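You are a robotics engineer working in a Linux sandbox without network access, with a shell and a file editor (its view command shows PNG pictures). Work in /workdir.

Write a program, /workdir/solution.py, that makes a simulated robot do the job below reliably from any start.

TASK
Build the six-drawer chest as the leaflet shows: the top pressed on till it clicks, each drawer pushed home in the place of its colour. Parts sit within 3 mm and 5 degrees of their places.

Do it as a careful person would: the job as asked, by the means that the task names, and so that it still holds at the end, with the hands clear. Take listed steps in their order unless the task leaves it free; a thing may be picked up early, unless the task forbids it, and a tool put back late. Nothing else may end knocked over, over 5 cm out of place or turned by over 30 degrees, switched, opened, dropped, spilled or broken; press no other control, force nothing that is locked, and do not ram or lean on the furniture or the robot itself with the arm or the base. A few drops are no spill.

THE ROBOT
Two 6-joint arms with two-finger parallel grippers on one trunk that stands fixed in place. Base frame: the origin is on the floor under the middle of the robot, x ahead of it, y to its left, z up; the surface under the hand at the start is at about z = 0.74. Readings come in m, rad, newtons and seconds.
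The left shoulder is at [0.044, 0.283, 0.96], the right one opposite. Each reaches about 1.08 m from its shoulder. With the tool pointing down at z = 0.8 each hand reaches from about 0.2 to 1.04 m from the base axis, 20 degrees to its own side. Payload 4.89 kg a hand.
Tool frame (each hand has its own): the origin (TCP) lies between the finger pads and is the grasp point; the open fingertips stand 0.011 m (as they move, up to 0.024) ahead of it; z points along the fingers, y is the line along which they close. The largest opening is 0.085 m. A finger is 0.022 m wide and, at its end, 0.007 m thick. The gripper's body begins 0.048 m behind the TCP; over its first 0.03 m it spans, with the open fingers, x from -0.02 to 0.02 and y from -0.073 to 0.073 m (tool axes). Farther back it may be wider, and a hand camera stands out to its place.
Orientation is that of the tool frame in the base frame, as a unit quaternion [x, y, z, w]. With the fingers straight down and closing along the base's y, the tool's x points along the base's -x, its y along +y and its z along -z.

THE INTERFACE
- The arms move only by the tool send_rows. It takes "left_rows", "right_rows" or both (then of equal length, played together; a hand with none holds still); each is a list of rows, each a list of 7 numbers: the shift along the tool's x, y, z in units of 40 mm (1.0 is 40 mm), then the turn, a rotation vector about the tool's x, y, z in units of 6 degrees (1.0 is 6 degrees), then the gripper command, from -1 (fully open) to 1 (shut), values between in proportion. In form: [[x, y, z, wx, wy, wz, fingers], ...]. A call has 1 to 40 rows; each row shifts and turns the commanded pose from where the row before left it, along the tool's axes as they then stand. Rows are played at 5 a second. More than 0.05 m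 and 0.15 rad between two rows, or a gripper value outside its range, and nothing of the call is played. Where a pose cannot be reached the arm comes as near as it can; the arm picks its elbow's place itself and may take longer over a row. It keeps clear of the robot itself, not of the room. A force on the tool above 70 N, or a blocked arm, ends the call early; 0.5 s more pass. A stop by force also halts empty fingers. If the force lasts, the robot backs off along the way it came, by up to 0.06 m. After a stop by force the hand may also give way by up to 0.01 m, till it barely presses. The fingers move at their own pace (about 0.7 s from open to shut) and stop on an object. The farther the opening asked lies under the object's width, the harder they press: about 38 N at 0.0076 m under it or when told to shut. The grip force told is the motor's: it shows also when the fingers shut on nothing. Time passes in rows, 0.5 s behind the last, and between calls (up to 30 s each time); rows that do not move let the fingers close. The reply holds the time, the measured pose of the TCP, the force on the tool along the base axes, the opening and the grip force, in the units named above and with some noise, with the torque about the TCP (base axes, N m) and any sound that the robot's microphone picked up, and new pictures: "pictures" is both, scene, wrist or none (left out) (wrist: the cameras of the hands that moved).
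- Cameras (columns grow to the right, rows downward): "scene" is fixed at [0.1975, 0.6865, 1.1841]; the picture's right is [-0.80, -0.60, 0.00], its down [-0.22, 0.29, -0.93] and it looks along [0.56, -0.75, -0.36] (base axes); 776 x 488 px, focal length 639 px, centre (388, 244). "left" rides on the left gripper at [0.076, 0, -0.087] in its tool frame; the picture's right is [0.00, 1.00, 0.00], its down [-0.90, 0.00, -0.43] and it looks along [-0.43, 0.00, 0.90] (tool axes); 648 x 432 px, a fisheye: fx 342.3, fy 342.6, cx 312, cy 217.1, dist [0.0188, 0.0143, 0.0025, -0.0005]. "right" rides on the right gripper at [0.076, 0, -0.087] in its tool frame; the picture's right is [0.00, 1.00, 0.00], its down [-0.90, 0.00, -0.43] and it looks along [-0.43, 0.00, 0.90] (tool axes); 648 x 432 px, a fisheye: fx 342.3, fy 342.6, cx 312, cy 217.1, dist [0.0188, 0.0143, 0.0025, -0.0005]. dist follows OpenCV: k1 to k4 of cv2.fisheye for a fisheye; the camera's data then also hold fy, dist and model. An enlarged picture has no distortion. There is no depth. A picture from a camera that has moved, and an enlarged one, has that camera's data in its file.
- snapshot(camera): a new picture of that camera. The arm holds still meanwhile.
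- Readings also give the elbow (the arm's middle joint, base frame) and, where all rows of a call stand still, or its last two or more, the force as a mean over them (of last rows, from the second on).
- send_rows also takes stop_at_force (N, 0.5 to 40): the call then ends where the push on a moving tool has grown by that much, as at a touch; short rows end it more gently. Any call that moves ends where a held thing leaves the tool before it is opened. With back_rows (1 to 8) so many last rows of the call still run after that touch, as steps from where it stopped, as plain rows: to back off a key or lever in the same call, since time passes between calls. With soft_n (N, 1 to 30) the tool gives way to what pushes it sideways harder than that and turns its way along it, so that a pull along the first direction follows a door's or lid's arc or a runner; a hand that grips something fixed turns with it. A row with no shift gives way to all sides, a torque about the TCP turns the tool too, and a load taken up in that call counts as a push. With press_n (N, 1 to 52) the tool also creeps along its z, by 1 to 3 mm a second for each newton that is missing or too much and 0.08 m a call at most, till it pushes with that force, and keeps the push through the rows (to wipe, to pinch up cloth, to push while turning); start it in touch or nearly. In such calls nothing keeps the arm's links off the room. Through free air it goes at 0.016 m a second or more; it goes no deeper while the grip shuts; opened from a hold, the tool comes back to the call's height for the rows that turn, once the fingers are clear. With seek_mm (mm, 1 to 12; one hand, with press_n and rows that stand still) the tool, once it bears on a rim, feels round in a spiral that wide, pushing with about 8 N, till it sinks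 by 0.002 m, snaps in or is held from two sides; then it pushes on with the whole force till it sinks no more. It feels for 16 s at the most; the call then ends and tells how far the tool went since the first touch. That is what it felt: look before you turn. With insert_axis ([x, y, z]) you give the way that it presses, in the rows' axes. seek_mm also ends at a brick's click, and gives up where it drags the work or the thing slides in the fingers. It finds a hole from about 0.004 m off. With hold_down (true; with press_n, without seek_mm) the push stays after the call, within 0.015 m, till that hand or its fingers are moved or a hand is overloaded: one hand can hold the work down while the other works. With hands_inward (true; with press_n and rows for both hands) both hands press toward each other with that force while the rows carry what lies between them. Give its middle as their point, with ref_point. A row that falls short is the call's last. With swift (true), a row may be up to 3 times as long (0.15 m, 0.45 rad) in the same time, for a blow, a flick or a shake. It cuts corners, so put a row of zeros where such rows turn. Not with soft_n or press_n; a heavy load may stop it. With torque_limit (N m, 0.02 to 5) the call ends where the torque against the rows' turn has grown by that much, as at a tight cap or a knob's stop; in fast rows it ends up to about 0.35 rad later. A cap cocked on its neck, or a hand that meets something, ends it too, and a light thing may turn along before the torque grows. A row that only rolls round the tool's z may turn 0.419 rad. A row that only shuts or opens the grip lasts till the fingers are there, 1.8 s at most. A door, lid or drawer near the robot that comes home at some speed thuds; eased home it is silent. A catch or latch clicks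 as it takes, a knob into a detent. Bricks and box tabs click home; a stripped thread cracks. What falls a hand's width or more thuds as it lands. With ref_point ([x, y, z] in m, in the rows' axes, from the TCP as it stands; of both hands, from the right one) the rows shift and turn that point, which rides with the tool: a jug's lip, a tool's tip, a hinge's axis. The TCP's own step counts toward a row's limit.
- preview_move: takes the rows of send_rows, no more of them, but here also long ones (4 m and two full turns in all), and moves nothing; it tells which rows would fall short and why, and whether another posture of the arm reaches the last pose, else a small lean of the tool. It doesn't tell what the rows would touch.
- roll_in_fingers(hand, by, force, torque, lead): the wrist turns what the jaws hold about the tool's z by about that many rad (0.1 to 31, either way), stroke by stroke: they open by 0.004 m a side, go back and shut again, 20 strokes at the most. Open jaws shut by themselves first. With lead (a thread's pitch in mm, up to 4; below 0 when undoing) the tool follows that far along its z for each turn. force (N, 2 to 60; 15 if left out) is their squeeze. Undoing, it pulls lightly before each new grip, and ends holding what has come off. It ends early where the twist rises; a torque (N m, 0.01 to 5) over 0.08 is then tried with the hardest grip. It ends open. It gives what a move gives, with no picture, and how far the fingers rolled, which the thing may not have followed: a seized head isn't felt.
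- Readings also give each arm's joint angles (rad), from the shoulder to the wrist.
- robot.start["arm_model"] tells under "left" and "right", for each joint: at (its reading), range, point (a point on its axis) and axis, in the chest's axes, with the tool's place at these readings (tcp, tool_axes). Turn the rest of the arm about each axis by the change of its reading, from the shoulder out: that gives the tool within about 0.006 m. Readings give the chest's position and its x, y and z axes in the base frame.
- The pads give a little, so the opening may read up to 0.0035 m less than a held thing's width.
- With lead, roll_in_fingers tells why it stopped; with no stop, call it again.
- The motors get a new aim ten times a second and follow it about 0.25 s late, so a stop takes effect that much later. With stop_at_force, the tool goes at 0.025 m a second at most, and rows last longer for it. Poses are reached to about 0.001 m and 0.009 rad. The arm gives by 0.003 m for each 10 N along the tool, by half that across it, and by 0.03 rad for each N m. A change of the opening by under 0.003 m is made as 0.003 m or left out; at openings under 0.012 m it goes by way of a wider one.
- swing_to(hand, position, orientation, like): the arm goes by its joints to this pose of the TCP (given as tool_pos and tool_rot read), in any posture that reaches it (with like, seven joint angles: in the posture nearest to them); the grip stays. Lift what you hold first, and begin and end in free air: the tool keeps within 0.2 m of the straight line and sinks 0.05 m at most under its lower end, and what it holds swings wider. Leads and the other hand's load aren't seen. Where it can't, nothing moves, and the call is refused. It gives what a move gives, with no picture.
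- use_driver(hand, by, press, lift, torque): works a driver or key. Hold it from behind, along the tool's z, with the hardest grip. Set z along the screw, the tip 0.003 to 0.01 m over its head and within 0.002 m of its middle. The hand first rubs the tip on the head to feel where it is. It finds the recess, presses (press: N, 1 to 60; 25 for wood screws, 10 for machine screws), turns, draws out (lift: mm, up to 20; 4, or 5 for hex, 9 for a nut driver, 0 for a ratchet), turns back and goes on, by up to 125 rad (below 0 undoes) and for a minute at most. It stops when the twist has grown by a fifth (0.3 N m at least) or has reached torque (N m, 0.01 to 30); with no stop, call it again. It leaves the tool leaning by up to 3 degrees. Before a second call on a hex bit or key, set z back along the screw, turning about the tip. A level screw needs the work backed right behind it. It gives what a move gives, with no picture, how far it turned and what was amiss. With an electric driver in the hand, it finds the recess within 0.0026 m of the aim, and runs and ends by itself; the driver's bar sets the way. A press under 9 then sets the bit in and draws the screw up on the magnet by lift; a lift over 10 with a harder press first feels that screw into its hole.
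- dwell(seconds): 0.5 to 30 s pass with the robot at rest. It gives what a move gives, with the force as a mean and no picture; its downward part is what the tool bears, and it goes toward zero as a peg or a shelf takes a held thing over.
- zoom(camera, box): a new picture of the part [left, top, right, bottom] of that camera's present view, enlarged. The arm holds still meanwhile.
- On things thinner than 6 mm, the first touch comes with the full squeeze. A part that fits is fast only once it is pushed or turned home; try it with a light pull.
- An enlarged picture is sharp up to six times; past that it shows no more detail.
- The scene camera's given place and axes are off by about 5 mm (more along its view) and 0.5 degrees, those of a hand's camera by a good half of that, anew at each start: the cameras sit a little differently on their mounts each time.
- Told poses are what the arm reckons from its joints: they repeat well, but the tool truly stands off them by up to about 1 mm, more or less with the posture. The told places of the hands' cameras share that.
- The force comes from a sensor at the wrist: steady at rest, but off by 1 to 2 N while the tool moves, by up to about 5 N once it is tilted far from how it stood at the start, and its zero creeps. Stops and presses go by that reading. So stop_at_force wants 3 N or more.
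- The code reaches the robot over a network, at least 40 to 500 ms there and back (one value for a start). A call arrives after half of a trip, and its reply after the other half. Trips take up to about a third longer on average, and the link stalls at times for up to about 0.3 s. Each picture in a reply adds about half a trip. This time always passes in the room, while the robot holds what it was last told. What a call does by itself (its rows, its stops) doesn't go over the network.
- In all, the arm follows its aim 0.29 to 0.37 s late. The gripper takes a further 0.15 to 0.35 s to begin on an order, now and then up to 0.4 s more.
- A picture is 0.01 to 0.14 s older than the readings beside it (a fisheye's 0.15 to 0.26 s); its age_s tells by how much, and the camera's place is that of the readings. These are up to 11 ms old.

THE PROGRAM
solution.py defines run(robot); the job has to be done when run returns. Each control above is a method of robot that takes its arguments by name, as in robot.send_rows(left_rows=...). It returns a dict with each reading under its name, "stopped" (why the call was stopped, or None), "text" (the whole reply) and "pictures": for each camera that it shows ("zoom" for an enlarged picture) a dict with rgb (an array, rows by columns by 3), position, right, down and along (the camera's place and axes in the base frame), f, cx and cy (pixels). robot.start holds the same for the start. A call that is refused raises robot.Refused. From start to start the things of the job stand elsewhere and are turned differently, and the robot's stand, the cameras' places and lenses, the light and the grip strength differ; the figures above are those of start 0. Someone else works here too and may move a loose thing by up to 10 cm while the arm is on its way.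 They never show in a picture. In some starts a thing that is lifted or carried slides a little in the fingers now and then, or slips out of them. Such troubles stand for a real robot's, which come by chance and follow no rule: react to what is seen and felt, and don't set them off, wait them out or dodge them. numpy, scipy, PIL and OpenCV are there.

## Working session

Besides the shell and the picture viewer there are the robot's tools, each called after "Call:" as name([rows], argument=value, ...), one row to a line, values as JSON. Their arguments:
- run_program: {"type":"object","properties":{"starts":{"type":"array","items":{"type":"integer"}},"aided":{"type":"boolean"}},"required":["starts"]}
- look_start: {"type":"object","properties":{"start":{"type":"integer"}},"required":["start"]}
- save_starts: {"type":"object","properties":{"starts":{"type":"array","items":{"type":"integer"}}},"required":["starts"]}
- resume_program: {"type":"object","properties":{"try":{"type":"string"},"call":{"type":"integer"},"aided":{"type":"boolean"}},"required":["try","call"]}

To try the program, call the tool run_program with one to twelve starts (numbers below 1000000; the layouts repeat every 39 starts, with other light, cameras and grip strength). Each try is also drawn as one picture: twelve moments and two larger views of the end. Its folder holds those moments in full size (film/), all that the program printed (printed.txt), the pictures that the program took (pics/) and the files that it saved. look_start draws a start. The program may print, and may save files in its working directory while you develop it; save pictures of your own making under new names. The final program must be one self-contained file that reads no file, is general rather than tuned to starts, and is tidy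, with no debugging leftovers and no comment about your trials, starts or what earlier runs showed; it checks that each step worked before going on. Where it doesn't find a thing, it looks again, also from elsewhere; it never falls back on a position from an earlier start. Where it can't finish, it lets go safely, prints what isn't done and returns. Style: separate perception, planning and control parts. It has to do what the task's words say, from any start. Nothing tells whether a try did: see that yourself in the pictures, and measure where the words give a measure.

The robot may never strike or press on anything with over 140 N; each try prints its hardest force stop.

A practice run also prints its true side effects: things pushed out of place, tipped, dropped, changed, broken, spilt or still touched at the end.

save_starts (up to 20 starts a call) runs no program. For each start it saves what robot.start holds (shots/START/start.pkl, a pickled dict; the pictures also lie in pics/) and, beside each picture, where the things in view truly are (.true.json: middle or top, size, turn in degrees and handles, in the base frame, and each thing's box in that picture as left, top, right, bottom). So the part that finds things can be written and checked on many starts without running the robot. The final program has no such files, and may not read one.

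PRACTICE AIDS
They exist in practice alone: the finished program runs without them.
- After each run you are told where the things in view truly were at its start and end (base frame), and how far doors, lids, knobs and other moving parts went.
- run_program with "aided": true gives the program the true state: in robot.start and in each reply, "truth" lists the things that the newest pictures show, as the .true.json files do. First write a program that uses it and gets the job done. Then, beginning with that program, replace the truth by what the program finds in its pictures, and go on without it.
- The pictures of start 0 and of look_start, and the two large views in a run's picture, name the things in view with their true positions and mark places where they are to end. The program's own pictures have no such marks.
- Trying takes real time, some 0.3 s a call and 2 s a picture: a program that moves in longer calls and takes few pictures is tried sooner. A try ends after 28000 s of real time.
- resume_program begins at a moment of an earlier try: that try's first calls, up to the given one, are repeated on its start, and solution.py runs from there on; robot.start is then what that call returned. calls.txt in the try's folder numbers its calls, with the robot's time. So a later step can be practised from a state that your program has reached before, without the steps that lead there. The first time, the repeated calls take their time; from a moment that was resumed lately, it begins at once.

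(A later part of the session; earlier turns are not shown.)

```bash
cd /workdir && sed -n 300,600p src/p2_perception.py
```

```text
    return (view.project(points)[1].mean(1) > 0.6) & (np.abs(slant) > 0.2)


def distinct(shape, poses, apart):
    """Yields the poses in their order, but for those that lie near an earlier one."""
    while len(poses):
        yield poses[0]
        ends = placed(shape.inner[[0, -1]], poses)
        poses = poses[np.linalg.norm(ends - ends[0], axis=2).max(1) > apart]


def level_poses(shape, views, middle, half_size, yaws, others=()):
    """Yields for each yaw the level poses at the height of middle, all over a region.

    They lie wherever the views show the shape's look and none of the other bodies stands.
    """
    spots = grid(spread(half_size[0], 4), spread(half_size[1], 4), (0,)) + middle
    centres = spots + (0, 0, shape.centre[2])
    coloured = np.zeros(len(spots), bool)
    for view in views:
        pixels, inside = view.project(centres)
        columns, rows = (pixels.T * inside).astype(int)
        coloured |= inside & (cv2.dilate(np.uint8(view.colours[shape.look]), np.ones((9, 9)))[rows, columns] > 0)
    spots = spots[coloured & (Boxes.joined(other.hull for other in others).distances(centres) > 7)]
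    for yaw in yaws:
        poses = np.tile(turn(z=yaw) @ shift(*-shape.centre[:2]), (len(spots), 1, 1))
        poses[:, :3, 3] += spots
        yield poses


COARSE_TO_FINE = (3, 2, 1.3, 0.8, 0.5, 0.3, 0.2)
FIXED = 1e-3
LYING = (6, 6, 1.0, FIXED, FIXED, 6)
STANDING = (6, 6, 1.0, 1.5, 0.3, 6)
FOUND = 0.6                         # the least support of a part that counts as seen
FOUND_FACE = 0.75                   # the same for the outer face of a part in its place
FOUND_LEVEL = {DRAWER: 0.68, SHELF: 0.8, TOP: 0.8}      # less may mean that such a part does not lie level


def resting_freedom(body):
    return {body: (STANDING if body.shape in (UPRIGHT, BACK) else LYING, body.shape.centre * (1, 1, 0))}


def showing(body, views):
    return [view for view in views if view.project(transform(body.pose, body.shape.inner))[1].mean() > 0.6]


def fit_resting(body, views, others, arm_error=(0.5, 0.05), least=0.3):
    """Refines the pose of a part that rests on the board; gives its support.

    A drawer's two ends are much alike: it has to fit clearly better one way round than the other.
    """
    def fit(start):
        guess = Body(body.shape, start)
        refine(views, [guess], resting_freedom(guess), COARSE_TO_FINE, others, arm_error)
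        return support(guess, views, others, least=least), guess.pose

    fits, margin = [fit(body.pose)], np.inf
    if body.shape is DRAWER:
        same, opposite, reversal = fits, [], about(DRAWER.centre, turn(z=180))
        for along in (0, -8, 8):
            same += [fit(body.pose @ shift(along))] if along else []
            opposite += [fit(same[0][1] @ reversal @ shift(along + x)) for x in (-1, 1.5)]
            margin = abs(max(rating for rating, _ in same) - max(rating for rating, _ in opposite))
            if margin > 0.08:
                break
        fits = same + opposite
    debug_print("    resting fits", [round(float(each[0]), 2) for each in fits])  # DBG
    rating, body.pose = max(fits, key=lambda each: each[0])
    return rating * (margin > 0.05)


def fit_to_chest(part, spreads, pivot, starts, chest, views, others):
    """Refines where a part and the chest are, one against the other; gives the part's support.

    The starting poses are tried in turn till one fits well; else the best is kept.
    """
    freedom = {part: (spreads, pivot), chest: ((1, 1, 0.6, FIXED, FIXED, 0.4), (0, 0, 0))}
    datum, fits = chest.pose, []
    for start in starts:
        part.pose, chest.pose = start, datum
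        refine(views, [part, chest], freedom, (*COARSE_TO_FINE, 0.12, 0.12), others)
        fits.append((support(part, views, [chest, *others], least=0.08), part.pose, chest.pose))
        if fits[-1][0] >= 0.8:
            break
    debug_print("    fits", [round(float(fit[0]), 2) for fit in fits])  # DBG
    rating, part.pose, chest.pose = max(fits, key=lambda fit: fit[0])
    return rating


def fit_held(part, tool, outward, chest, views, others):
    """Fits a held part, which can slide along the pads and turn about their normal, but hardly otherwise.

    The holding hand's own camera has a pinched sheet edge-on, and alone tells nothing of such a slide.
    """
    def starts():
        yield expected
        turned = np.array([about(in_part[:3, 3], turn(*angle * normal)) for angle in spread(30, 2)])
        slid = np.array([pose(way) for way in grid(spread(60, 3), spread(15, 3)) @ (np.cross(normal, outward), outward)])
        poses = expected @ (turned[:, None] @ slid).reshape(-1, 4, 4)
        scores = sum(outline_scores(part.shape.outline[:120], poses, view, 1.5) for view in views)
        yield from itertools.islice(distinct(part.shape, poses[np.argsort(-scores)], 5), 5)

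    expected, in_part = part.pose, inverse(part.pose) @ tool
    normal = np.abs(in_part[:3, 1]).round()
    edge_on = len(views) == 1 and part.shape in (BACK, TOP, SHELF) and normal @ part.shape.normal
    slide, twist = (FIXED, FIXED) if edge_on else (3.0, 4.0)
    spreads = (*np.where(normal, 0.4, slide), *np.where(normal, twist, 0.6))
    return fit_to_chest(part, spreads, in_part[:3, 3], [expected] if edge_on else starts(), chest, views, others)


def fit_inserted(part, seat, outward, distances, chest, views, others):
    """Fits a part that stands out of its seat by about one of the distances; tells whether it is there.

    The chest's own edges lend support to the sides of a part that is not, so its outer face has to show.
    """
    starts = [chest.pose @ seat @ pose(distance * outward) for distance in distances]
    spreads = (*np.maximum((0.5, 1.0, 0.3), 4 * np.abs(outward)), 0.6, 0.6, 0.8)
    rating = fit_to_chest(part, spreads, part.shape.centre, starts, chest, views, others)
    face = support(part, views, [chest, *others], part.shape.outer_edges(outward, 3.1), least=0.4)
    debug_print("    seen", round(rating, 2), "face", round(face, 2))  # DBG
    return rating >= FOUND and face >= FOUND_FACE


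def drawer_colour(body, views):
    inside = transform(body.pose, grid(range(2, 112, 4), range(-26, 27, 4), (15,)))
    votes = np.zeros(len(DRAWER_COLOURS))
    for view in views:
        pixels, shown = view.project(inside)
        columns, rows = pixels[shown].astype(int).T
        votes += [view.colours[colour][rows, columns].sum() for colour in DRAWER_COLOURS]
    return DRAWER_COLOURS[votes.argmax()]


def find(shape, views, batches, count, others=(), likely=(), arm_error=(0.5, 0.05)):
    """Up to count parts of one kind that rest at the likely poses or near any in the batches, where no other part does."""
    poses, found = np.array([*likely, *rank_poses(shape, batches, views)]), []
    for attempt in range(count + len(likely) + 6):
        if len(found) == count or not len(poses):
            break
        body = Body(shape, poses[0])
        rating = fit_resting(body, showing(body, views), others, arm_error)
        debug_print("  candidate", body.name, describe(body.pose), round(rating, 2))  # DBG
        ends = placed(shape.inner[[0, -1]], poses)
        poses = poses[np.linalg.norm(ends - ends[0], axis=2).max(1) > (12 if attempt >= len(likely) else 0)]
        if rating >= FOUND_LEVEL.get(shape, FOUND) and stands_free(body, [*others, *found]):
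            identify(body, views, others)
            found.append(body)
            poses = poses[body.hull.distances(placed(shape.centre[None], poses)[:, 0]) > 7]
    return found


def stands_free(body, others, overlap=2.5):
    """Whether a body takes up no space that others do, and is not one of them seen anew."""
    return (body.solid.clearance(Boxes.joined(other.solid for other in others)) > -overlap
            and all(np.linalg.norm(body.centre - other.centre) > 10 for other in others if other.shape is body.shape))


def identify(body, views, others):
    """Tells a drawer's colour, and the front of a top or a shelf."""
    if body.shape is DRAWER:
        body.colour = drawer_colour(body, views)
    elif len(body.shape.marks):
        right_way_round(body, views, others)


def space_corners(views):
    """A pose at each right-angled corner that the views agree on, with x and y along its edges."""
    frames = [np.zeros((0, 4, 4))]
    for first, second in itertools.permutations(views, 2):
        (rays, planes), (other_rays, other_planes) = first.corners, second.corners
        base = second.pose[:3, 3] - first.pose[:3, 3]
        if not 40 < np.linalg.norm(base) < 450:
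            continue
        mine, theirs = np.nonzero(np.abs(unit(np.cross(rays, base)) @ other_rays.T) < 0.004)
        rays, planes, other_rays, other_planes = rays[mine], planes[mine], other_rays[theirs], other_planes[theirs]
        across = np.cross(rays, other_rays)
        depths = (np.cross(base, other_rays) * across).sum(1) / ((across ** 2).sum(1) + 1e-9)
        # The edge whose two planes cross more steeply fixes the other one, which is square to it.
        crossed = np.cross(planes, other_planes)
        steepness = np.linalg.norm(crossed, axis=2, keepdims=True)
        edges = unit(np.where(steepness > steepness[:, ::-1], crossed, np.cross(crossed[:, ::-1], planes)))
        edges *= np.sign((np.cross(rays[:, None], edges) * planes).sum(2, keepdims=True))
        agreement = (unit(np.cross(other_rays[:, None], edges)) * other_planes).sum(2).min(1)
        good = (depths > 150) & (depths < 750) & (steepness.max((1, 2)) > 0.1) & (agreement > np.cos(np.radians(3)))
        frames.append([pose(first.pose[:3, 3] + depth * ray, np.array([*pair, np.cross(*pair)]).T)
                       for depth, ray, pair in zip(depths[good], rays[good], edges[good])] or frames[0])
    frames = np.concatenate(frames)
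    cells = np.rint(frames[:, :3] * (8, 8, 0, 1 / 3)).reshape(-1, 12)
    _, firsts, votes = np.unique(cells, axis=0, return_index=True, return_counts=True)
    return frames[firsts[votes > 1]]


def fit_fallen(body, views, others):
    """Refines the pose of a part that may lie anyhow; gives its support, which needs its length and its width."""
    views = [view for view in views if faces(view, body.shape, body.pose[None])[0]]
    if len(views) < 2:
        return 0.0
    refine(views, [body], {body: ((6,) * 6, body.shape.centre)}, COARSE_TO_FINE, others)
    edges = body.shape.edges
    return np.sqrt(np.prod([support(body, views, others, edges[edges[:, 3 + axis] > 0.999], least=0.6)
                            for axis in np.flatnonzero(body.shape.normal == 0)]))


def fallen_candidates(shape, views, corners, others):
    """What may be a fallen part with one of the corners; each is given with its support."""
    def above_table(poses):
        return poses[placed(shape.inner, poses)[..., 2].min(1) > TABLE_HEIGHT - 3]

    poses = rank_poses(shape, (above_table(corners @ inverse(each)) for each in shape.corners), views, by_all=True)
    for _ in range(6):
        if len(poses):
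            body = Body(shape, poses[0])
            rating = fit_fallen(body, views, others)
            debug_print("  fallen?", body.name, describe(body.pose), round(rating, 2), stands_free(body, others))  # DBG
            if rating > FOUND - 0.15 and stands_free(body, others, overlap=7):
                yield rating, body
            middles, normals = placed(shape.hull.centres[:1], poses)[:, 0], poses[:, :3, :3] @ shape.normal
            poses = poses[(np.linalg.norm(middles - middles[0], axis=1) > 10) | (np.abs(normals @ normals[0]) < 0.97)]


def right_way_up(body, views, others):
    """Fits a fallen part, whose outline is much the same four ways round; gives its support."""
    def evidence(guess):
        rating = fit_fallen(guess, views, others)
        found, total = count_edges(guess, views, others, shape.all_edges, 0.4)
        debug_print("  way up", describe(guess.pose), round(rating, 2), found, total - found)  # DBG
        return stands_free(guess, others), 2 * found - total, rating, guess.pose

    shape = body.shape
    fit_fallen(body, views, others)
    guesses = [Body(shape, body.pose @ motion) for motion in (np.eye(4), *shape.half_turns)]
    *_, rating, best = max(map(evidence, guesses), key=lambda each: each[:2])
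    body.pose = max((best @ motion for motion in shape.symmetries), key=lambda each: each[0, 0] + 2 * each[2, 2])
    identify(body, views, others)
    return rating


def right_way_round(body, views, others):
    """Turns a top or a shelf end for end if its marks show at the other end; tells if they showed."""
    reversed_pose = body.pose @ about(body.shape.centre, turn(z=180))
    ratings = [support(Body(body.shape, each), views, others, body.shape.marks, least=0.5)
               for each in (body.pose, reversed_pose)]
    debug_print("  marks", body.name, np.round(ratings, 2))  # DBG
    if ratings[1] > ratings[0] + 0.25:
        body.pose = reversed_pose
    return abs(ratings[1] - ratings[0]) > 0.25


def read_leaflet(view, least_fill):
    """Finds the drawing of the finished chest: six fronts in two columns, two of each colour.

    Gives the colours by row from the bottom and by column from the left, and the drawing's
    pixel; or None.
    """
    masks = np.array([view.colours[colour] for colour in DRAWER_COLOURS])
    coloured = cv2.morphologyEx(np.uint8(masks.any(0)), cv2.MORPH_OPEN, np.ones((2, 2)))
    joint = int(view.focal / 100) + 1
    count, labels = cv2.connectedComponents(cv2.dilate(coloured, np.ones((joint, joint))))
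    up = view.pose[2, :2] / np.linalg.norm(view.pose[2, :2])
    right = np.array([-up[1], up[0]])
    best_fill, best = least_fill, None
    for label in range(1, count):
        pixels = np.argwhere((labels == label) & (coloured > 0))[:, ::-1]
        if len(pixels) < 250 or not masks[:, pixels[:, 1], pixels[:, 0]].any(1).all():
            continue
        corners = [pixels[np.argmax(pixels @ (across * right + height * up))]
                   for across, height in ((-1, -1), (1, -1), (1, 1), (-1, 1))]
        if not 0.8 < np.linalg.norm(corners[1] - corners[0]) / (np.linalg.norm(corners[3] - corners[0]) + 1) < 2.2:
            continue
        warp = cv2.getPerspectiveTransform(np.float32(corners), np.float32([(0, 0), (60, 0), (60, 60), (0, 60)]))
        fills = np.array([cv2.warpPerspective(np.float32(mask), warp, (60, 60)).reshape(3, 20, 2, 30).mean((1, 3))
                          for mask in masks])
        winners = fills.argmax(0)
        fill = (2 * fills.max(0) - fills.sum(0)).min()
        debug_print("  leaflet cluster", pixels.mean(0).round(), len(pixels), winners.tolist(), round(fill, 2))  # DBG
        if fill > best_fill and (np.bincount(winners.ravel(), minlength=3) == 2).all():
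            best_fill, best = fill, ([[DRAWER_COLOURS[index] for index in row] for row in winners], np.mean(corners, 0))
    return best


def triangulate(sightlines):
    """The point nearest to some lines, each given by a point and a direction."""
    across = [np.eye(3) - np.outer(direction, direction) for _, direction in sightlines]
    return np.linalg.solve(sum(across), sum(matrix @ point for matrix, (point, _) in zip(across, sightlines)))
```

```bash
cd /workdir && cat src/p3_planning.py
```

```text
# ======================================================================================
# Planning
# ======================================================================================

class Reach:
    """The geometry of one arm: a turning base, two long links and three wrist joints."""

    SLACK = 10.0                    # kept back from the stretched-out arm
    BEND_LIMIT = 67.0               # how far the tool may lean out of the arm's plane
    ROLL_LIMIT = 170.0

    def __init__(self, model, chest_position):
        points, axes = 1000 * (np.array(model["point"]) + chest_position), np.array(model["axis"])
        flat = points - np.outer(points @ axes[1], axes[1])
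        self.base = points[0]
        self.aside = (points[6] - points[0]) @ axes[1]
        self.links = np.linalg.norm(flat[3] - flat[1]), np.linalg.norm(flat[4] - flat[3])
        self.wrist_length = abs((points[6] - points[5]) @ axes[5])
        self.tool_length = (1000 * (np.array(model["tcp"]) + chest_position) - points[5]) @ model["tool_axes"][2]

    def posture(self, tool):
        """The base's turn, the end of the forearm, and the two bends of the wrist."""
        last = tool[:3, 3] - self.tool_length * tool[:3, 2]
        x, y, _ = last - self.base
        swing = np.arctan2(y, x) - np.arcsin(self.aside / max(np.hypot(x, y), 200))
        normal = np.array([-np.sin(swing), np.cos(swing), 0])
        link = np.cross(tool[:3, 2], normal)
        first = last - self.wrist_length * link / np.linalg.norm(link)
        return np.degrees(swing), first - self.aside * normal, first, last

    def angles(self, tool):
        """The base's turn, the tool's lean within the arm's plane and out of it, and its roll."""
        swing = self.posture(tool)[0]
        (_, _, forward), (across, along, sideways), (_, _, up) = (turn(z=-swing) @ tool)[:3, :3] * (-1, 1, -1)
        return np.array([swing, *np.degrees([np.arctan2(forward, up), np.arctan2(-sideways, np.hypot(across, along)),
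                                             np.arctan2(across, along)])])

    def spare(self, tool):
        """How much farther the arm could stretch or its wrist turn, at 5 mm a degree; negative beyond its limits."""
        _, _, bend, roll = np.abs(self.angles(tool))
        return min(sum(self.links) - self.SLACK - np.linalg.norm(self.posture(tool)[1] - self.base),
                   5 * (self.BEND_LIMIT - bend), 5 * (self.ROLL_LIMIT - roll))

    def boxes(self, tool):
        """The forearm and the wrist."""
        _, forearm_end, first, last = self.posture(tool)
        span = forearm_end - self.base
        length = min(np.linalg.norm(span), sum(self.links))
        along = span / np.linalg.norm(span)
        upward = np.array([0, 0, 1]) - along[2] * along
        foot = (length ** 2 + self.links[0] ** 2 - self.links[1] ** 2) / (2 * length)
        rise = np.sqrt(max(self.links[0] ** 2 - foot ** 2, 0))
        elbow = self.base + foot * along + rise * upward / np.linalg.norm(upward)
        rods = []
        for start, end in ((elbow, forearm_end), (forearm_end, first), (first, last)):
            rod_length = np.linalg.norm(end - start)
            placed = pose(start, Rotation.align_vectors([end - start], [(0, 0, 1)])[0].as_matrix())
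            rods.append(Boxes.spanning([((-45, 45), (-45, 45), (-55, rod_length + 45))]).at(placed))
        return Boxes.joined(rods)

    def between(self, start, end, step, angle_step):
        """Poses along a straight line, with the wrist's joints turning evenly."""
        def rotations(count):
            angles = np.linspace(self.angles(start), self.angles(end), count + 1)
            return Rotation.from_euler("z", angles[:, :1], degrees=True) * Rotation.from_euler("YXZ", angles[:, 1:], degrees=True)

        coarse = rotations(10)
        angle = 10 * np.degrees((coarse[:-1].inv() * coarse[1:]).magnitude().max())
        count = int(max(np.linalg.norm(end[:3, 3] - start[:3, 3]) / step, angle / angle_step) - 1e-6) + 1
        positions = np.linspace(start[:3, 3], end[:3, 3], count + 1)
        return [pose(*each) for each in zip(positions, rotations(count).as_matrix() * (-1, 1, -1))][1:]


def plan_route(reach, start, goal, clearance, margin=14.0):
    """Corner poses of a free way from start to goal: straight, over the top or by a detour; else None."""
    def raised(tool, height):
        corner = shift(z=max(height - tool[2, 3], 0)) @ tool
        inward = (reach.base - tool[:3, 3]) * (1, 1, 0)
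        for _ in range(20):
            if reach.spare(corner) < 0:
                corner = pose(10 * inward / np.linalg.norm(inward)) @ corner
        return corner

    def free(first, last):
        tools = reach.between(first, last, 12, 4)
        for tool in tools[::-4] + tools:
            needed = min(margin, *(room - 0.5 + 0.15 * max(np.linalg.norm(tool[:3, 3] - end[:3, 3]) - 40, 0)
                                   for end, room in ends))
            if reach.spare(tool) < least_spare or clearance(tool) < needed:
                return False
        return True

    ends = [(start, clearance(start)), (goal, clearance(goal))]
    least_spare = min(reach.spare(start), 0) - 3
    if reach.spare(goal) < 0 or ends[1][1] < -2:
        return None
    if free(start, goal):
        return [goal]
    for height in min(start[2, 3], goal[2, 3]) + np.arange(40, 480, 40):
        corners = [start, raised(start, height), raised(goal, height), goal]
        if all(free(*leg) for leg in (corners[1:3], corners[:2], corners[2:])):
            return corners[1:]
    return detour(reach, start, goal, free)


def detour(reach, start, goal, free, tries=250):
    """Grows free ways out of both ends, through random corners above the line between them, till two meet."""
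    def nearest(ways):
        return ways[:1] + sorted(ways[1:], key=lambda way: np.linalg.norm(offset(way[-1], corner)[0]))[:3]

    dice = np.random.default_rng(0)
    line = reach.between(start, goal, 20, 10)
    outward, back = [[start]], [[goal]]
    for _ in range(tries):
        place, stance = (line[dice.choice((0, -1, dice.integers(len(line))))] for _ in range(2))
        righting = Rotation.align_vectors([(0, 0, -1)], [stance[:3, 2]])[0] ** dice.choice((0, 0, 0.5, 1))
        corner = pose(place[:3, 3] + dice.uniform((-140, -180, 20), (100, 180, 240)), righting.as_matrix() @ stance[:3, :3])
        joins = [next((way for way in nearest(ways) if free(way[-1], corner)), None) for ways in (outward, back)]
        if all(joins):
            return [*joins[0][1:], corner, *joins[1][::-1]]
        for ways, way in zip((outward, back), joins):
            if way:
                ways.append([*way, corner])
    return None


SIGHT = np.array([-0.2, 0, 0.98])   # in the tool's axes, where the fingers leave the hand's camera a free view


def viewing_pose(target, yaw, pitch, distance):
    tool = tool_pose((0, 0, 0), yaw, pitch)
    return pose(target - transform(tool, np.array([76, 0, -87]) + distance * SIGHT)) @ tool


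def facing_view(part, blockers, side):
    """The yaw and the pitch, as seen from the other side, that show most of a held part's face."""
    def shown(view):
        direction = tool_pose((0, 0, 0), *view)[:3, :3] @ SIGHT
        hidden = blockers.hide(transform(part.pose, part.shape.inner), part.centre - 300 * direction)
        return round(min(abs(direction @ part.pose[:3, :3] @ part.shape.normal), 0.55) * (1 - hidden.mean()), 1)

    return max(((side * yaw, pitch) for pitch in (40, 10) for yaw in (30, 75, -15)), key=shown)


def most_different(tools, count):
    """Some of the poses, turned as far from one another as they can be."""
    chosen = tools[:1]
    while len(chosen) < min(count, len(tools)):
        chosen.append(max(tools, key=lambda tool: min(np.linalg.norm(offset(tool, each)[1]) for each in chosen)))
    return chosen


HOVER = 55.0                        # how far from a part a hand begins to close in, and how far it lifts it

# The bench stands in a corner: the two walls and the window with its sill, relative to the frame.
ROOM = Boxes.spanning([((-2000, 600), (-900, -720), (-750, 1500)), ((420, 600), (-900, 1500), (-750, 1500)),
                       ((-2000, -456), (-720, -512), (540, 1500))])


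class Scene:
    """What is known to stand on the table."""

    def __init__(self):
        self.frame = None
        self.datum = None           # the frame's pose as the survey found it
        self.parts = []
        self.colours = None         # of the drawers, by row from the bottom and column from the left
        self.leaflet = Boxes.spanning([])
        self.stands = Boxes.spanning([])
        self.homes = []             # the parts as they were laid out
        self.surveyed = False

    @property
    def bodies(self):
        return [self.frame, *self.parts] if self.frame else []

    @property
    def board_height(self):
        return self.frame.pose[2, 3] if self.frame else TABLE_HEIGHT + BOARD_THICKNESS

    def without(self, *bodies):
        return [body for body in self.bodies if body not in bodies]

    def built_in(self, *ignored):
        return [part for part in self.parts if part.seat is not None and part not in ignored]

    def loose(self, *ignored):
        return [part for part in self.parts if part.seat is None and part not in ignored]

    def missing(self):
        """The kind of each part whose place is not known."""
        return [shape for shape, count in KIT.items() for _ in range(count - sum(part.shape is shape for part in self.parts))]

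    def chest(self, *ignored):
        """The frame with what is built into it, as one body."""
        return Body(assembled(self.built_in(*ignored)), self.datum)

    def move_frame(self, frame_pose):
        self.frame.pose = frame_pose
        for part in self.built_in():
            part.pose = frame_pose @ part.seat

    def rests_level(self, body):
        """Whether a part lies the right way up on the board or on its stand."""
        height = self.board_height + (RISER_HEIGHT if body.shape is SHELF else 0)
        return body.pose[2, 2] > 0.999 and abs(body.pose[2, 3] - height) < 3

    def note_homes(self):
        self.homes = [copy.copy(body) for body in self.bodies if self.rests_level(body)]
        self.stands = Boxes.joined(Boxes.spanning(STANDS.get(home.shape, [])).at(home.pose) for home in self.homes)

    def free_places(self, places, drawers, *spaces):
        """Those of the places where one of the drawers would lie clear of all else, and of the spaces."""
        taken = Boxes.joined([self.obstacles(*drawers if len(drawers) == 1 else ()), *spaces])
        return [place for place in places if DRAWER.hull.at(shift(z=7) @ place).clearance(taken) > 6]

    def resting_places(self, part, taken_from):
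        """Where a held part can be put back: where it was taken from, or where one of its kind was laid out."""
        others = Boxes.joined(body.hull for body in self.without(part))
        return [home.pose for home in (Body(part.shape, taken_from), *self.homes)
                if home.shape is part.shape and self.rests_level(home) and home.hull.clearance(others) > -1]

    def laying_places(self, part, in_hand):
        """Yields poses in which a held part touches the board well clear of all else, the flattest first."""
        stances = [tool_pose((0, 0, 0), yaw, pitch) @ turn(x=lean) @ in_hand
                   for yaw, pitch, lean in grid(spread(90, 45), (0, 25, -25, 50), (0, 30, -30))]
        spots = transform(self.frame.pose, grid((-150, -90, -30), sorted(spread(350, 50), key=abs), (0,)))
        obstacles = self.obstacles(part)
        for stance in sorted(stances, key=lambda each: np.ptp(part.shape.hull.at(each).corners()[:, 2])):
            corners = part.shape.hull.at(stance).corners()
            for spot in spots:
                place = pose(spot - (*corners.mean(0)[:2], corners[:, 2].min())) @ stance
                if part.shape.hull.at(shift(z=11) @ place).clearance(obstacles, 11) > 10:
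                    yield place

    def lifted_free(self, part):
        """The part's pose at the end of a straight lift that frees it from what it lies among."""
        if not self.rests_level(part):
            obstacles = self.obstacles(part)
            resting = min(part.solid.clearance(obstacles), 0)
            slants = [axis for axis in (*part.pose[:3, :3].T, *-part.pose[:3, :3].T, np.array((-1, 0, 0))) if axis[2] > -0.1]
            for direction in ((0, 0, 1), *(unit(axis + (0, 0, rise)) for rise in (1, 0) for axis in slants)):
                for way in np.outer(range(5, 170, 5), direction):
                    room = part.solid.at(pose(way)).clearance(obstacles, 15)
                    if room < resting - 1.5:
                        break
                    if room > 12 and np.linalg.norm(way) >= HOVER:
                        return pose(way) @ part.pose
        return shift(z=HOVER) @ part.pose

    @property
    def walls(self):
        return ROOM.at(self.frame.pose) if self.frame else Boxes.spanning([])

    def obstacles(self, *ignored):
        """The table and what is on it; till the survey is done, all that could stand there."""
        height = self.board_height + (-BOARD_THICKNESS if self.surveyed else 255)
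        table = Boxes.spanning([((450, 1400), (-1000, 1000), (500, height))])
        return Boxes.joined([table, self.stands, self.leaflet, *(body.hull for body in self.without(*ignored))])


@dataclass
class Step:
    """One part to build in: its seat relative to the frame, and the height of the opening above the seat."""
    title: str
    shape: Shape
    seat: np.ndarray
    colour: str = "grey"
    headroom: float = np.inf

    @property
    def outward(self):
        """The way out of the seat."""
        return np.array((-1, 0, 0) if self.shape in (SHELF, DRAWER) else (0, 0, 1))

    @property
    def tolerance(self):
        """How far out of its seat the part may seem; the back sheet's height is hard to tell, and the top holds it down."""
        return 3.5 if self.shape is BACK else 2.0

    def suits(self, part):
        return (part.shape, part.colour) == (self.shape, self.colour)


def leaflet_steps(colours):
    """The steps in the leaflet's order, with the drawers' colours by row and column."""
    sides = list(zip(("left", "right"), COLUMNS))
    steps = [Step(f"the {side} upright", UPRIGHT, shift(-1.5, y, FLOOR))
             for side, y in zip(("right", "middle", "left"), POST_ROWS)]
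    steps.append(Step("the back sheet", BACK, shift(54.6, 0, FLOOR) @ turn(z=-90)))
    steps.append(Step("the top", TOP, shift(z=POST_TOP)))
    for row, z in zip(("lower", "upper"), RIB_TOPS):
        steps += [Step(f"the {row} {side} shelf", SHELF, shift(FRONT + 1, y, z)) for side, y in sides]
    floors, ceilings = (FLOOR, *np.add(RIB_TOPS, SHELF_THICKNESS)), (*np.subtract(RIB_TOPS, LIP), POST_TOP)
    for row, pair, floor, ceiling in zip(("bottom", "middle", "top"), colours, floors, ceilings):
        steps += [Step(f"the {row} {side} drawer", DRAWER, shift(FRONT, y, floor), colour, ceiling - floor)
                  for (side, y), colour in zip(sides, pair)]
    return steps


def feeding_path(step):
    """Poses, relative to the seat, that feed a shelf or a drawer in as far as the fingers can follow.

    A shelf goes in well above its ribs. A drawer has little room under the lip of the shelf
    above: tilted, it tucks its upper rear edge under the lip, and then lifts the lower one in.
    """
    if step.shape is SHELF:
        return [shift(-out, 0, 7) for out in (134, 120, 28)]
    low = min(step.headroom - 31.5, 2.0)
    return [shift(x, 0, z) @ turn(y=tilt) @ shift(-112) for x, z, tilt in (
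        (-26, low, 10), (-11, low, 10), (-2.2, low, 10), (-2.2, 1.9, 10), (4, 1.7, 5), (14, 1.2, 0), (69, 1.2, 0))]


def way_in(step):
    """Poses, relative to the seat, through which a hand has to be able to carry the step's part."""
    if step.shape in (SHELF, DRAWER):
        return feeding_path(step)
    return [shift(z=z) for z in {UPRIGHT: (0, 134), BACK: (40, 134), TOP: (0, 25)}[step.shape]]


# Places on the board, relative to the frame, where a drawer can wait, and where it can be taken anew the right way round.
SPARE_PLACES = [shift(x, y) @ turn(z=yaw) @ shift(-52) for yaw in (0, -45, -90)
                for y in (*range(-160, -440, -20), 65, -65) for x in (-160, -110, -60, 0)]
TURNING_PLACES = [shift(-160, -10) @ turn(z=yaw) @ shift(-52) for yaw in (0, 25, -25, 50, -50)]


def lane(step):
    """The space in front of an opening that a part and the fingers need, relative to the frame."""
    return Boxes.spanning([((-170, 0), (-52, 52), (-12, 60))]).at(step.seat)


@dataclass(eq=False)
class Grip:
    """A way to hold a part.

    It has the tool's pose relative to the part, the part's width between the pads, the opening
    before the grasp, the direction, in the part's axes, that the hand comes from, and a merit
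    that is less than 1 where other grips hold better.
    """
    tool: np.ndarray
    width: float
    opening: float
    outward: tuple = (0, 0, 1)
    merit: float = 1.0

    def approach(self, *distances):
        """The tool's poses, relative to the part, at these distances from the grip."""
        return [pose(distance * np.array(self.outward)) @ self.tool for distance in distances]

    def turned(self, motion):
        return Grip(motion @ self.tool, self.width, self.opening, motion[:3, :3] @ self.outward)

    def swept(self):
        """The space that the gripper takes, relative to the part, as it closes in and grips."""
        opened = gripper_boxes(self.opening)
        return Boxes.joined([gripper_boxes(self.width).at(self.tool), *map(opened.at, self.approach(0, 20, HOVER))])


UPRIGHT_GRIP = Grip(tool_pose((0, 0, 113), 0, 45), 9, 32)
# The back sheet leaves its rack held by one end of its upper edge, and goes into the frame held by the other.
BACK_GRIPS = Grip(tool_pose((-45, 0, 120), 0, 45), 3, 32), Grip(tool_pose((33, 0, 120), 180, 50), 3, 32)
TOP_GRIPS = [Grip(tool_pose((-1.4, 0, 37), yaw, pitch), 14, 45) for yaw in (-90, 90) for pitch in (0, 12, 24)]
# Across the front end, with the fingertips just clear of the board: for a shelf on its riser, and for one beside it.
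SHELF_GRIPS = [Grip(tool_pose((5, 0, z), 0, 35), 55.2, opening, merit=merit)
               for z, opening, merit in ((14.5, 68, 1.0), (20, 68, 0.1), (20, 62, 0.1))]


def drawer_grip(along, yaw, pitch, opening=66):
    return Grip(tool_pose((along, 0, 30), yaw, pitch), 53.8, opening)


def drawer_grips():
    """The ways to hold a drawer only to move it: across its body, else by one wall."""
    across = [drawer_grip(along, yaw, pitch, opening) for along, yaw, pitch, opening
              in itertools.product((25, 55, 90), (0, 180), (0, 15, 30), (68, 61))]
    by_side = [Grip(tool_pose((55, side * 25.65, 36), yaw, pitch), 2.5, 16)
               for side, yaw, pitch in itertools.product((-1, 1), (0, 180), (0, 20))]
    by_back = [Grip(tool_pose((109, 0, 36), yaw, pitch), 6, 20) for yaw, pitch in itertools.product((-90, 90), (0, 15))]
    return across, by_side + by_back


# The grips by which the parts can be built in, and those that take them as they are laid out.
BUILDING_GRIPS = {UPRIGHT: [UPRIGHT_GRIP], BACK: BACK_GRIPS[1:], TOP: TOP_GRIPS, SHELF: SHELF_GRIPS,
                  DRAWER: [drawer_grip(18, 0, 25, opening) for opening in (68, 61)]}
FETCHING_GRIPS = {**BUILDING_GRIPS, BACK: BACK_GRIPS[:1]}


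def rim_grips(span, axis):
    """Grips on the four rims of a box that is squeezed along one axis; each comes with its depth."""
    box, axes = Boxes.spanning([span]), np.eye(3)
    middle, half = box.centres[0], box.halves[0]
    width = 2 * half[axis]
    for rim, side, (end, inset), pitch, flip, depth in itertools.product(
            {0, 1, 2} - {axis}, (-1, 1), ((0, 0), (-1, 14), (1, 14), (-1, 3), (1, 3)),
            (0, -22.5, 22.5, -45, 45, -60, 60), (1, -1), (4.5, 9, 16, 24)):
        outward, closing = side * axes[rim], flip * axes[axis]
        along = np.cross(closing, -outward)
        spot = middle + outward * half + end * along * np.maximum(half - inset, 0)
        corner = fingertip(width) * np.cos(np.radians(pitch)) + 11 * abs(np.sin(np.radians(pitch)))
        tool = pose(spot + (corner - depth) * outward, np.array([along, closing, -outward]).T) @ turn(y=pitch)
        yield Grip(tool, width, width + 14, outward)


def pad_cover(grip, span):
    """How many square millimetres of a pad lie on a box."""
    tip = fingertip(grip.width)
    pad = transform(grip.tool, grid(spread(10.5, 1), (0,), tip - np.arange(0.5, 30)))
    return (Boxes.spanning([span]).distances(pad) < 0).sum()


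@functools.cache
def all_grips(shape):
    """The grips that a kind of part allows: those that fetch it, then the firm ones near its middle, then the others."""
    rated = [(min(np.sqrt(cover), 18) - 0.08 * np.linalg.norm(grip.tool[:3, 3] - shape.hull.centres[0]), grip)
             for span, axis in shape.pinches for grip in rim_grips(span, axis)
             if (cover := pad_cover(grip, span)) > 12 and grip.swept.clearance(shape.solid, 5) > -0.6]
    return [*FETCHING_GRIPS[shape], *(grip for _, grip in sorted(rated, key=lambda each: -each[0]))]


def meeting_turns(left_grip, right_grip):
    """How a part may be turned while both hands hold it, each from above and from its own side."""
    tools = np.array([left_grip.tool, right_grip.tool])
    wrists = placed(np.array([(0, 0, -150)]), tools)[:, 0]
    aligned = pose(rotation=Rotation.align_vectors(
        [(0, 1, 0), (0, 0, -1)], [wrists[0] - wrists[1], tools[:, :3, 2].sum(0) + 1e-3], (np.inf, 1))[0].as_matrix())
    turns = (turn(z=yaw) @ turn(y=-lean) @ aligned for yaw in (0, 25, -25) for lean in (0, 30, 60, -30))
    return [each for each in turns if (each @ tools)[:, 2, 2].max() < 0.1]


def squared(part_pose, tool, grip):
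    """Where a part goes when the pads close on it: square to them and midway between them."""
    in_hand = inverse(tool) @ part_pose
    normal = in_hand[:3, :3] @ grip.tool[:3, 1]
    motion = pose(rotation=Rotation.align_vectors([(0, 1, 0)], [normal])[0].as_matrix())
    in_hand = motion @ in_hand
    in_hand[1, 3] -= transform(in_hand, grip.tool[:3, 3])[1]
    return tool @ in_hand


def pushing_poses(shape):
    """Ways for the shut fingers to touch a part so as to push it home, relative to the part."""
    def corner_at(point, yaw, pitch):
        return tool_pose(point, yaw, pitch) @ shift(11 * np.sign(pitch), 0, -fingertip(0))

    if shape is SHELF:
        return [corner_at((0, 0, -1), 0, 35)]
    if shape is DRAWER:
        return [corner_at((KNOB[0][0], 0, np.mean(KNOB[2])), 0, 35)]
    points, yaws = {TOP: ([(-1.4, 0, 36)], (90, -90)), UPRIGHT: ([(0, 0, 118)], (0, 180)),
                    BACK: ([(x, 0, 118) for x in COLUMNS], (90, 0, 180))}[shape]
    return [tool_pose(point, yaw, pitch) @ shift(-11 * np.sign(pitch), 0, -fingertip(0))
            for pitch in (0, 12, 24, 36) for yaw in yaws for point in points]
```

```bash
cd /workdir && cat src/p4_control.py src/p5_job.py
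```

```text
# ======================================================================================
# Control
# ======================================================================================

class Arm:
    """One arm with its gripper and camera."""

    def __init__(self, robot, hand):
        self.robot, self.hand = robot, hand
        self.side = 1 if hand == "left" else -1
        self.reach = Reach(robot.start["arm_model"][hand], robot.start["chest position"])
        self.clicks = 0             # how many were heard during this arm's moves
        self._read(robot.start)
        self.aim = self.tool        # the commanded pose, from which the next row starts
        self.command = -1.0
        self.camera = Camera(robot, hand, self.tool)
        self.held = None
        self.in_hand = None         # the held part's pose relative to the tool
        self.grip = None
        self.taken_from = None      # where the held part rested
        self.dice = np.random.default_rng(1)

    def _read(self, reply):
        def value(name):
            return np.asarray(reply[f"{self.hand}_{name}"], float)

        self.tool = pose(1000 * value("tool_pos"), Rotation.from_quat(value("tool_rot")).as_matrix())
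        self.force = value("mean force" if f"{self.hand}_mean force" in reply else "ft_force")
        self.opening = float(np.clip(1000 * value("finger_gap"), 0, FULL_OPENING))
        self.clicks += any(sound in reply["text"].partition("heard:")[2] for sound in ("snap", "click"))

    def hold(self, body):
        self.held, self.in_hand = body, inverse(self.tool) @ body.pose

    def tool_for(self, part_pose):
        """The tool pose that puts the held part there."""
        return part_pose @ inverse(self.in_hand)

    def present_grip(self):
        """The grip as the held part now sits in the fingers."""
        return self.grip.turned(inverse(self.grip.tool @ self.in_hand))

    def boxes(self, tool=None, opening=None):
        tool = self.tool if tool is None else tool
        gripper = gripper_boxes(self.opening if opening is None else opening)
        return Boxes.joined([gripper.at(tool), self.reach.boxes(tool)])

    def _send(self, rows, aim, **options):
        """Plays rows that end at aim; gives the reason if the robot stopped them."""
        try:
            reply = self.robot.send_rows(**{f"{self.hand}_rows": rows}, pictures="none", **options)
        except self.robot.Refused as refusal:
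            raise Trouble(f"a move of the {self.hand} arm was refused: {refusal}") from refusal
        self._read(reply)
        self.aim = self.tool if reply["stopped"] else aim
        debug_reply(self, reply)  # DBG
        if self.held:
            self.held.pose = self.tool @ self.in_hand
            too_thin_to_tell = self.grip.width < 7
            if "left the tool" in reply["text"] if too_thin_to_tell else self.opening < self.grip.width - 5:
                part, self.held = self.held, None
                part.pose = self.taken_from
                raise Lost(part.name, self.hand, self.tool @ self.in_hand)
        return reply["stopped"]

    def _play(self, poses, **options):
        for start in range(0, len(poses), 40):
            tools = [self.aim, *poses[start:start + 40]]
            steps = np.array([np.concatenate(offset(*pair)) for pair in zip(tools, tools[1:])])
            steps = np.where(np.abs(steps) < 1e-6, 0, steps / (40, 40, 40, 6, 6, 6))
            stopped = self._send([[*step, self.command] for step in steps.tolist()], tools[-1], **options)
            if stopped:
                return stopped
        return None

    def _path(self, corners, step, angle_step, pause):
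        poses = [self.aim]
        for corner in corners:
            poses += self.reach.between(poses[-1], corner, step, angle_step) + [corner] * pause
        return poses[1:] + poses[-1:] * (2 - pause)

    def move(self, *corners, step=None):
        """Goes through free air along straight lines."""
        step = step or (30 if self.held else 45)
        stopped = self._play(self._path(corners, step, min(step / 5, 8), 1))
        if stopped:
            raise Trouble(f"the {self.hand} arm was stopped: {stopped}")
        distance, angle = offset(self.aim, self.tool)
        if np.linalg.norm(distance) > 10:
            self.aim = self.tool
            raise Trouble(f"the {self.hand} arm fell short by {np.linalg.norm(distance):.0f} mm")
        # Each landing scatters a little; only the part of the error that lasts is taken into the aim.
        share = 1.0 if np.linalg.norm(distance) > 1.5 or np.linalg.norm(angle) > 0.7 else 0.25
        self.aim = self.aim @ pose(share * distance) @ turn(*share * angle)

    def feel(self, *corners, force, step):
        """Goes along straight lines till it meets something; tells whether it did."""
        return bool(self._play(self._path(corners, step, max(step / 3, 0.4), 0), stop_at_force=force))

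    def press(self, way, force):
        """Aims so far into what the tool touches, then eases off again."""
        start = self.aim
        self.feel(pose(way) @ start, force=force, step=2)
        self._play(self._path([start], 5, 1, 0))

    def settle(self, part_pose, points, tolerance, tries=10):
        """Brings points of the held part to within tolerance (its own axes) of where part_pose has them.

        The joints stick, so that small corrections do nothing: the arm steps off and lands afresh.
        """
        for attempt in range(tries):
            if attempt:
                signs = self.dice.choice((-1, 1), 3)
                aside = self.tool_for(part_pose @ shift(-1.5, 1.5 * signs[0], 1.5)) @ turn(*0.5 * signs)
                self.move(aside, self.tool_for(part_pose), step=10)
            else:
                self.move(self.tool_for(part_pose), step=10)
            error = transform(inverse(part_pose) @ self.held.pose, points) - points
            if (np.abs(error) <= np.multiply(tolerance, 1 + 0.1 * attempt)).all():
                break
        debug_print("  settled after", attempt + 1, error.round(2).tolist())  # DBG

    def set_opening(self, opening):
        self.command = float(np.clip(1 - 2 * opening / FULL_OPENING, -1, 1))
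        self._send([[0.0] * 6 + [self.command]], self.aim)

    def grasp(self, part, grip):
        """Shuts the fingers; tells whether they have the part between them."""
        self.set_opening(0)
        if abs(self.opening - grip.width + 1) > 4:
            self.set_opening(grip.opening)
            return False
        self.grip, self.taken_from = grip, part.pose
        part.pose = squared(part.pose, self.tool, grip)
        self.hold(part)
        return True

    def let_go(self, opening):
        self.held = None
        self.set_opening(opening)
# ======================================================================================
# The job
# ======================================================================================

class Cell:
    """Both arms and the scene: safe travel, and looking at things."""

    def __init__(self, robot):
        self.robot = robot
        self.arms = {hand: Arm(robot, hand) for hand in ("left", "right")}
        self.left, self.right = self.arms.values()
        self.scene = Scene()

    @property
    def clicks(self):
        return self.left.clicks + self.right.clicks

    def other(self, arm):
        return self.right if arm is self.left else self.left

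    def clearance_for(self, arm):
        """A function that tells how clear the arm and its load would be at a tool pose."""
        obstacles = Boxes.joined([self.scene.obstacles(arm.held), self.scene.walls])
        neighbour = self.other(arm).boxes()

        def clearance(tool):
            load = [arm.held.shape.hull.at(tool @ arm.in_hand)] if arm.held else []
            moving = Boxes.joined([arm.boxes(tool), *load])
            return min(moving.clearance(obstacles), moving.clearance(neighbour) - 12)
        return clearance

    def route(self, arm, goal):
        return plan_route(arm.reach, arm.aim, goal, self.clearance_for(arm))

    def travel(self, arm, goal):
        corners = self.route(arm, goal)
        if corners is None and not self.other(arm).held:
            self.park(self.other(arm))
            corners = self.route(arm, goal)
        if corners is None:
            raise Trouble(f"the {arm.hand} arm has no free way to {goal[:3, 3].round()}")
        arm.move(*corners)

    def home(self, arm):
        """Where an arm waits: out of the other's way, and the right one clear of the window."""
        middle = self.scene.frame.pose[1, 3] if self.scene.frame else 0
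        return tool_pose((470, middle + (500 if arm is self.left else -280), 1120), 0, 0)

    def park(self, arm):
        home = self.home(arm)
        if np.linalg.norm(offset(arm.tool, home)[0]) > 10:
            corners = self.route(arm, home)
            if corners is None:
                raise Trouble(f"the {arm.hand} arm has no free way back")
            arm.move(*corners)

    def look(self, arm, points):
        blockers = Boxes.joined(gripper_boxes(each.opening).at(each.tool) for each in self.arms.values())
        return arm.camera.look(arm.tool, points, blockers)

    def viewpoints(self, arm, target, distances, yaw, pitch):
        """The poses from which the arm can view the target, the near ones in the given direction first."""
        clearance = self.clearance_for(arm)
        choices = sorted(itertools.product(spread(90, 15), range(0, 60, 10), distances),
                         key=lambda each: np.hypot((each[0] - yaw) / 2, each[1] - pitch) + each[2] / 4)
        tools = (viewing_pose(target, *choice) for choice in choices)
        return (tool for tool in tools if arm.reach.spare(tool) > 10 and clearance(tool) > 15)

    def go_to_view(self, arm, target, distance, yaw=0, pitch=10):
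        for tool in itertools.islice(self.viewpoints(arm, target, distance + np.array([0, 45, 90]), yaw, pitch), 10):
            corners = self.route(arm, tool)
            if corners:
                return arm.move(*corners)
        raise Trouble(f"the {arm.hand} camera finds no place to view {np.round(target)} from")

    def view_region(self, arm, middle, half_size, yaw=0, pitch=10):
        """A picture of a level rectangle."""
        self.go_to_view(arm, middle, 430, yaw, pitch)
        return self.look(arm, middle + grid((-1, 1), (-1, 1), (0,)) * (*half_size, 0))

    def views_around(self, arm, middle, points, count):
        """Pictures of the points from up to count sides that differ as much as they can."""
        self.park(self.other(arm))
        tools = most_different(list(self.viewpoints(arm, middle, [360, 440], 0, 0)), count)
        views = []
        for tool in sorted(tools, key=lambda each: arm.side * heading(each @ turn(y=180))):
            corners = self.route(arm, tool)
            if corners:
                arm.move(*corners)
                views.append(self.look(arm, points))
        return views

    def nearer_arm(self, point):
        return self.left if point[1] > 0 else self.right


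class Survey:
    """Finds the frame, calibrates the cameras on it, finds the parts and reads the leaflet."""

    def __init__(self, cell):
        self.cell, self.scene = cell, cell.scene

    def run(self):
        for _ in range(3):
            try:
                self.find_frame()
                self.calibrate()
                self.read_leaflet()
                self.find_parts()
                break
            except Trouble as trouble:
                print(f"The survey: {trouble}")
        else:
            raise Trouble("the survey did not succeed")
        self.scene.note_homes()

    def find_frame(self):
        cell = self.cell
        for y, yaw in ((-80, 0), (160, 0), (-260, 0), (-80, 30), (160, -30)):
            middle = np.array([820, y, self.scene.board_height])
            arm = cell.nearer_arm(middle)
            cell.park(cell.other(arm))
            view = cell.view_region(arm, middle + (0, 0, 50), (160, 200), yaw)
            poses = level_poses(FRAME, [view], middle, (160, 200), spread(20, 5))
            found = find(FRAME, [view], poses, 1, arm_error=(3, 0.3))
            if found:
                self.scene.frame = found[0]
                return
        raise Trouble("the chest's frame is not to be seen")

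    def calibrate(self):
        """Views the frame from several sides, which tells both its place and the cameras' mounting."""
        cell, frame = self.cell, self.scene.frame
        middle, corners = transform(frame.pose, (0, 0, 65)), frame.hull.corners()
        by_arm = [cell.views_around(arm, middle, corners, 4) for arm in (cell.right, cell.left)]
        views = [*by_arm[0], *by_arm[1]]
        freedom = {frame: ((6, 6, 6, FIXED, FIXED, 2), (0, 0, 0))}
        refine(views, [frame], freedom, (4, 4, *COARSE_TO_FINE, 0.12), arm_error=(0.3, 0.03), mount_error=(6, 0.4))
        debug_print("frame", describe(frame.pose), [round(support(frame, [view]), 2) for view in views])  # DBG
        debug_print("mounts", [describe(arm.camera.mount_error) for arm in cell.arms.values()])  # DBG
        if any(len(each) < 3 or support(frame, each) < FOUND for each in by_arm):
            raise Trouble("the pictures of the frame do not agree")
        self.scene.datum = frame.pose

    def read_leaflet(self):
        """Reads the drawers' colours from two places, which also tells where the leaflet stands."""
        cell, frame = self.cell, self.scene.frame
        readings, sightlines = [], []
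        for y, yaw in ((-250, 0), (-250, -30), (-400, 0), (-100, 0), (-250, 30), (100, 0), (300, 0), (300, 30)):
            middle = transform(frame.pose, (150, y, 40))
            arm = cell.nearer_arm(middle)
            cell.park(cell.other(arm))
            cell.go_to_view(arm, middle, 330, yaw, 30)
            wide = cell.look(arm, middle + np.array([(0, -170, -40), (0, 170, 60)]))
            glimpse = read_leaflet(wide, least_fill=0.1)
            if not glimpse:
                continue
            spot = wide.pose[:3, 3] + 330 * wide.ray(glimpse[1])
            close = cell.look(arm, spot + np.array([(0, -55, 0), (0, 55, 0)]))
            reading = read_leaflet(close, least_fill=0.3)
            if reading:
                readings.append(reading[0])
                sightlines.append((close.pose[:3, 3], close.ray(reading[1])))
                if readings.count(reading[0]) == 2:
                    drawing = triangulate(sightlines)
                    self.scene.colours = reading[0]
                    self.scene.leaflet = LEAFLET.at(pose(drawing))
                    debug_print("leaflet", reading[0], drawing.round())  # DBG
                    return
        raise Trouble("the leaflet's drawing of the finished chest cannot be read")

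    def find_parts(self):
        """Looks all over the board, and from other sides as long as a loose part is missing."""
        cell, scene = self.cell, self.scene
        remembered, scene.parts = scene.loose(), scene.built_in()
        scene.surveyed = False
        views = []
        for sweep, (yaw, x) in enumerate(((0, -80), (0, 90), (35, -40), (-35, -120), (-35, 90))):
            for y in (-380, -220, -40, 180, 340)[::-1 if sweep % 2 else 1]:
                middle = transform(scene.frame.pose, (x, y, 20))
                arm = cell.nearer_arm(middle)
                cell.park(cell.other(arm))
                views.append(cell.view_region(arm, middle, (170, 170), yaw))
            self.find_resting(views[-5:], remembered)
            while sweep and scene.missing() and self.find_fallen(views):
                self.find_resting(views[:5], remembered)
            if not scene.missing():
                break
        else:
            print("Not seen:", ", ".join(shape.name for shape in scene.missing()))
        scene.surveyed = True

    def find_resting(self, views, remembered):
        """Adds the missing parts that are where they were, or that rest level on the board or on their stands."""
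        scene = self.scene
        for shape in KIT:
            likely = [part.pose for part in remembered if part.shape is shape and stands_free(part, scene.bodies)]
            middle = transform(scene.frame.pose, (-70, 0, RISER_HEIGHT if shape is SHELF else 0))
            racks_known = remembered and shape in (UPRIGHT, BACK)
            for yaws in (spread(180, 5)[:-1],) if shape is DRAWER else (spread(15, 5), spread(90, 5)[:-1]):
                count = scene.missing().count(shape)
                if count:
                    poses = level_poses(shape, [] if racks_known else views, middle, (220, 520), yaws, scene.bodies)
                    found = find(shape, views, poses, count, scene.bodies, likely)
                    scene.parts, likely = scene.parts + found, []
                    debug_print("found", [(each.name, describe(inverse(scene.frame.pose) @ each.pose)) for each in found])  # DBG

    def find_fallen(self, views):
        """Adds one missing part that lies anyhow, after a look at it from all sides; tells whether there was one."""
        cell, scene = self.cell, self.scene
        corners = space_corners(views)
        corners = corners[Boxes.joined([scene.leaflet, *(body.hull for body in scene.bodies)]).distances(corners[:, :3, 3]) > 2]
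        candidates = [each for shape in KIT if shape in scene.missing()
                      for each in fallen_candidates(shape, views, corners, scene.bodies)]
        for _, part in sorted(candidates, key=lambda each: -each[0])[:2]:
            points = (part.hull.corners()[:, None] + 12 * CORNER_SIGNS).reshape(-1, 3)
            close = [view for arm in cell.arms.values() for view in cell.views_around(arm, part.centre, points, 3)]
            views += close
            rating = right_way_up(part, close, scene.bodies)
            debug_print("fallen", part.name, round(rating, 2), describe(inverse(scene.frame.pose) @ part.pose), len(close))  # DBG
            debug_draw("fallen " + part.name, close, [part], scene.bodies)  # DBG
            if rating >= FOUND and stands_free(part, scene.bodies):
                scene.parts.append(part)
                return True
        return False
```

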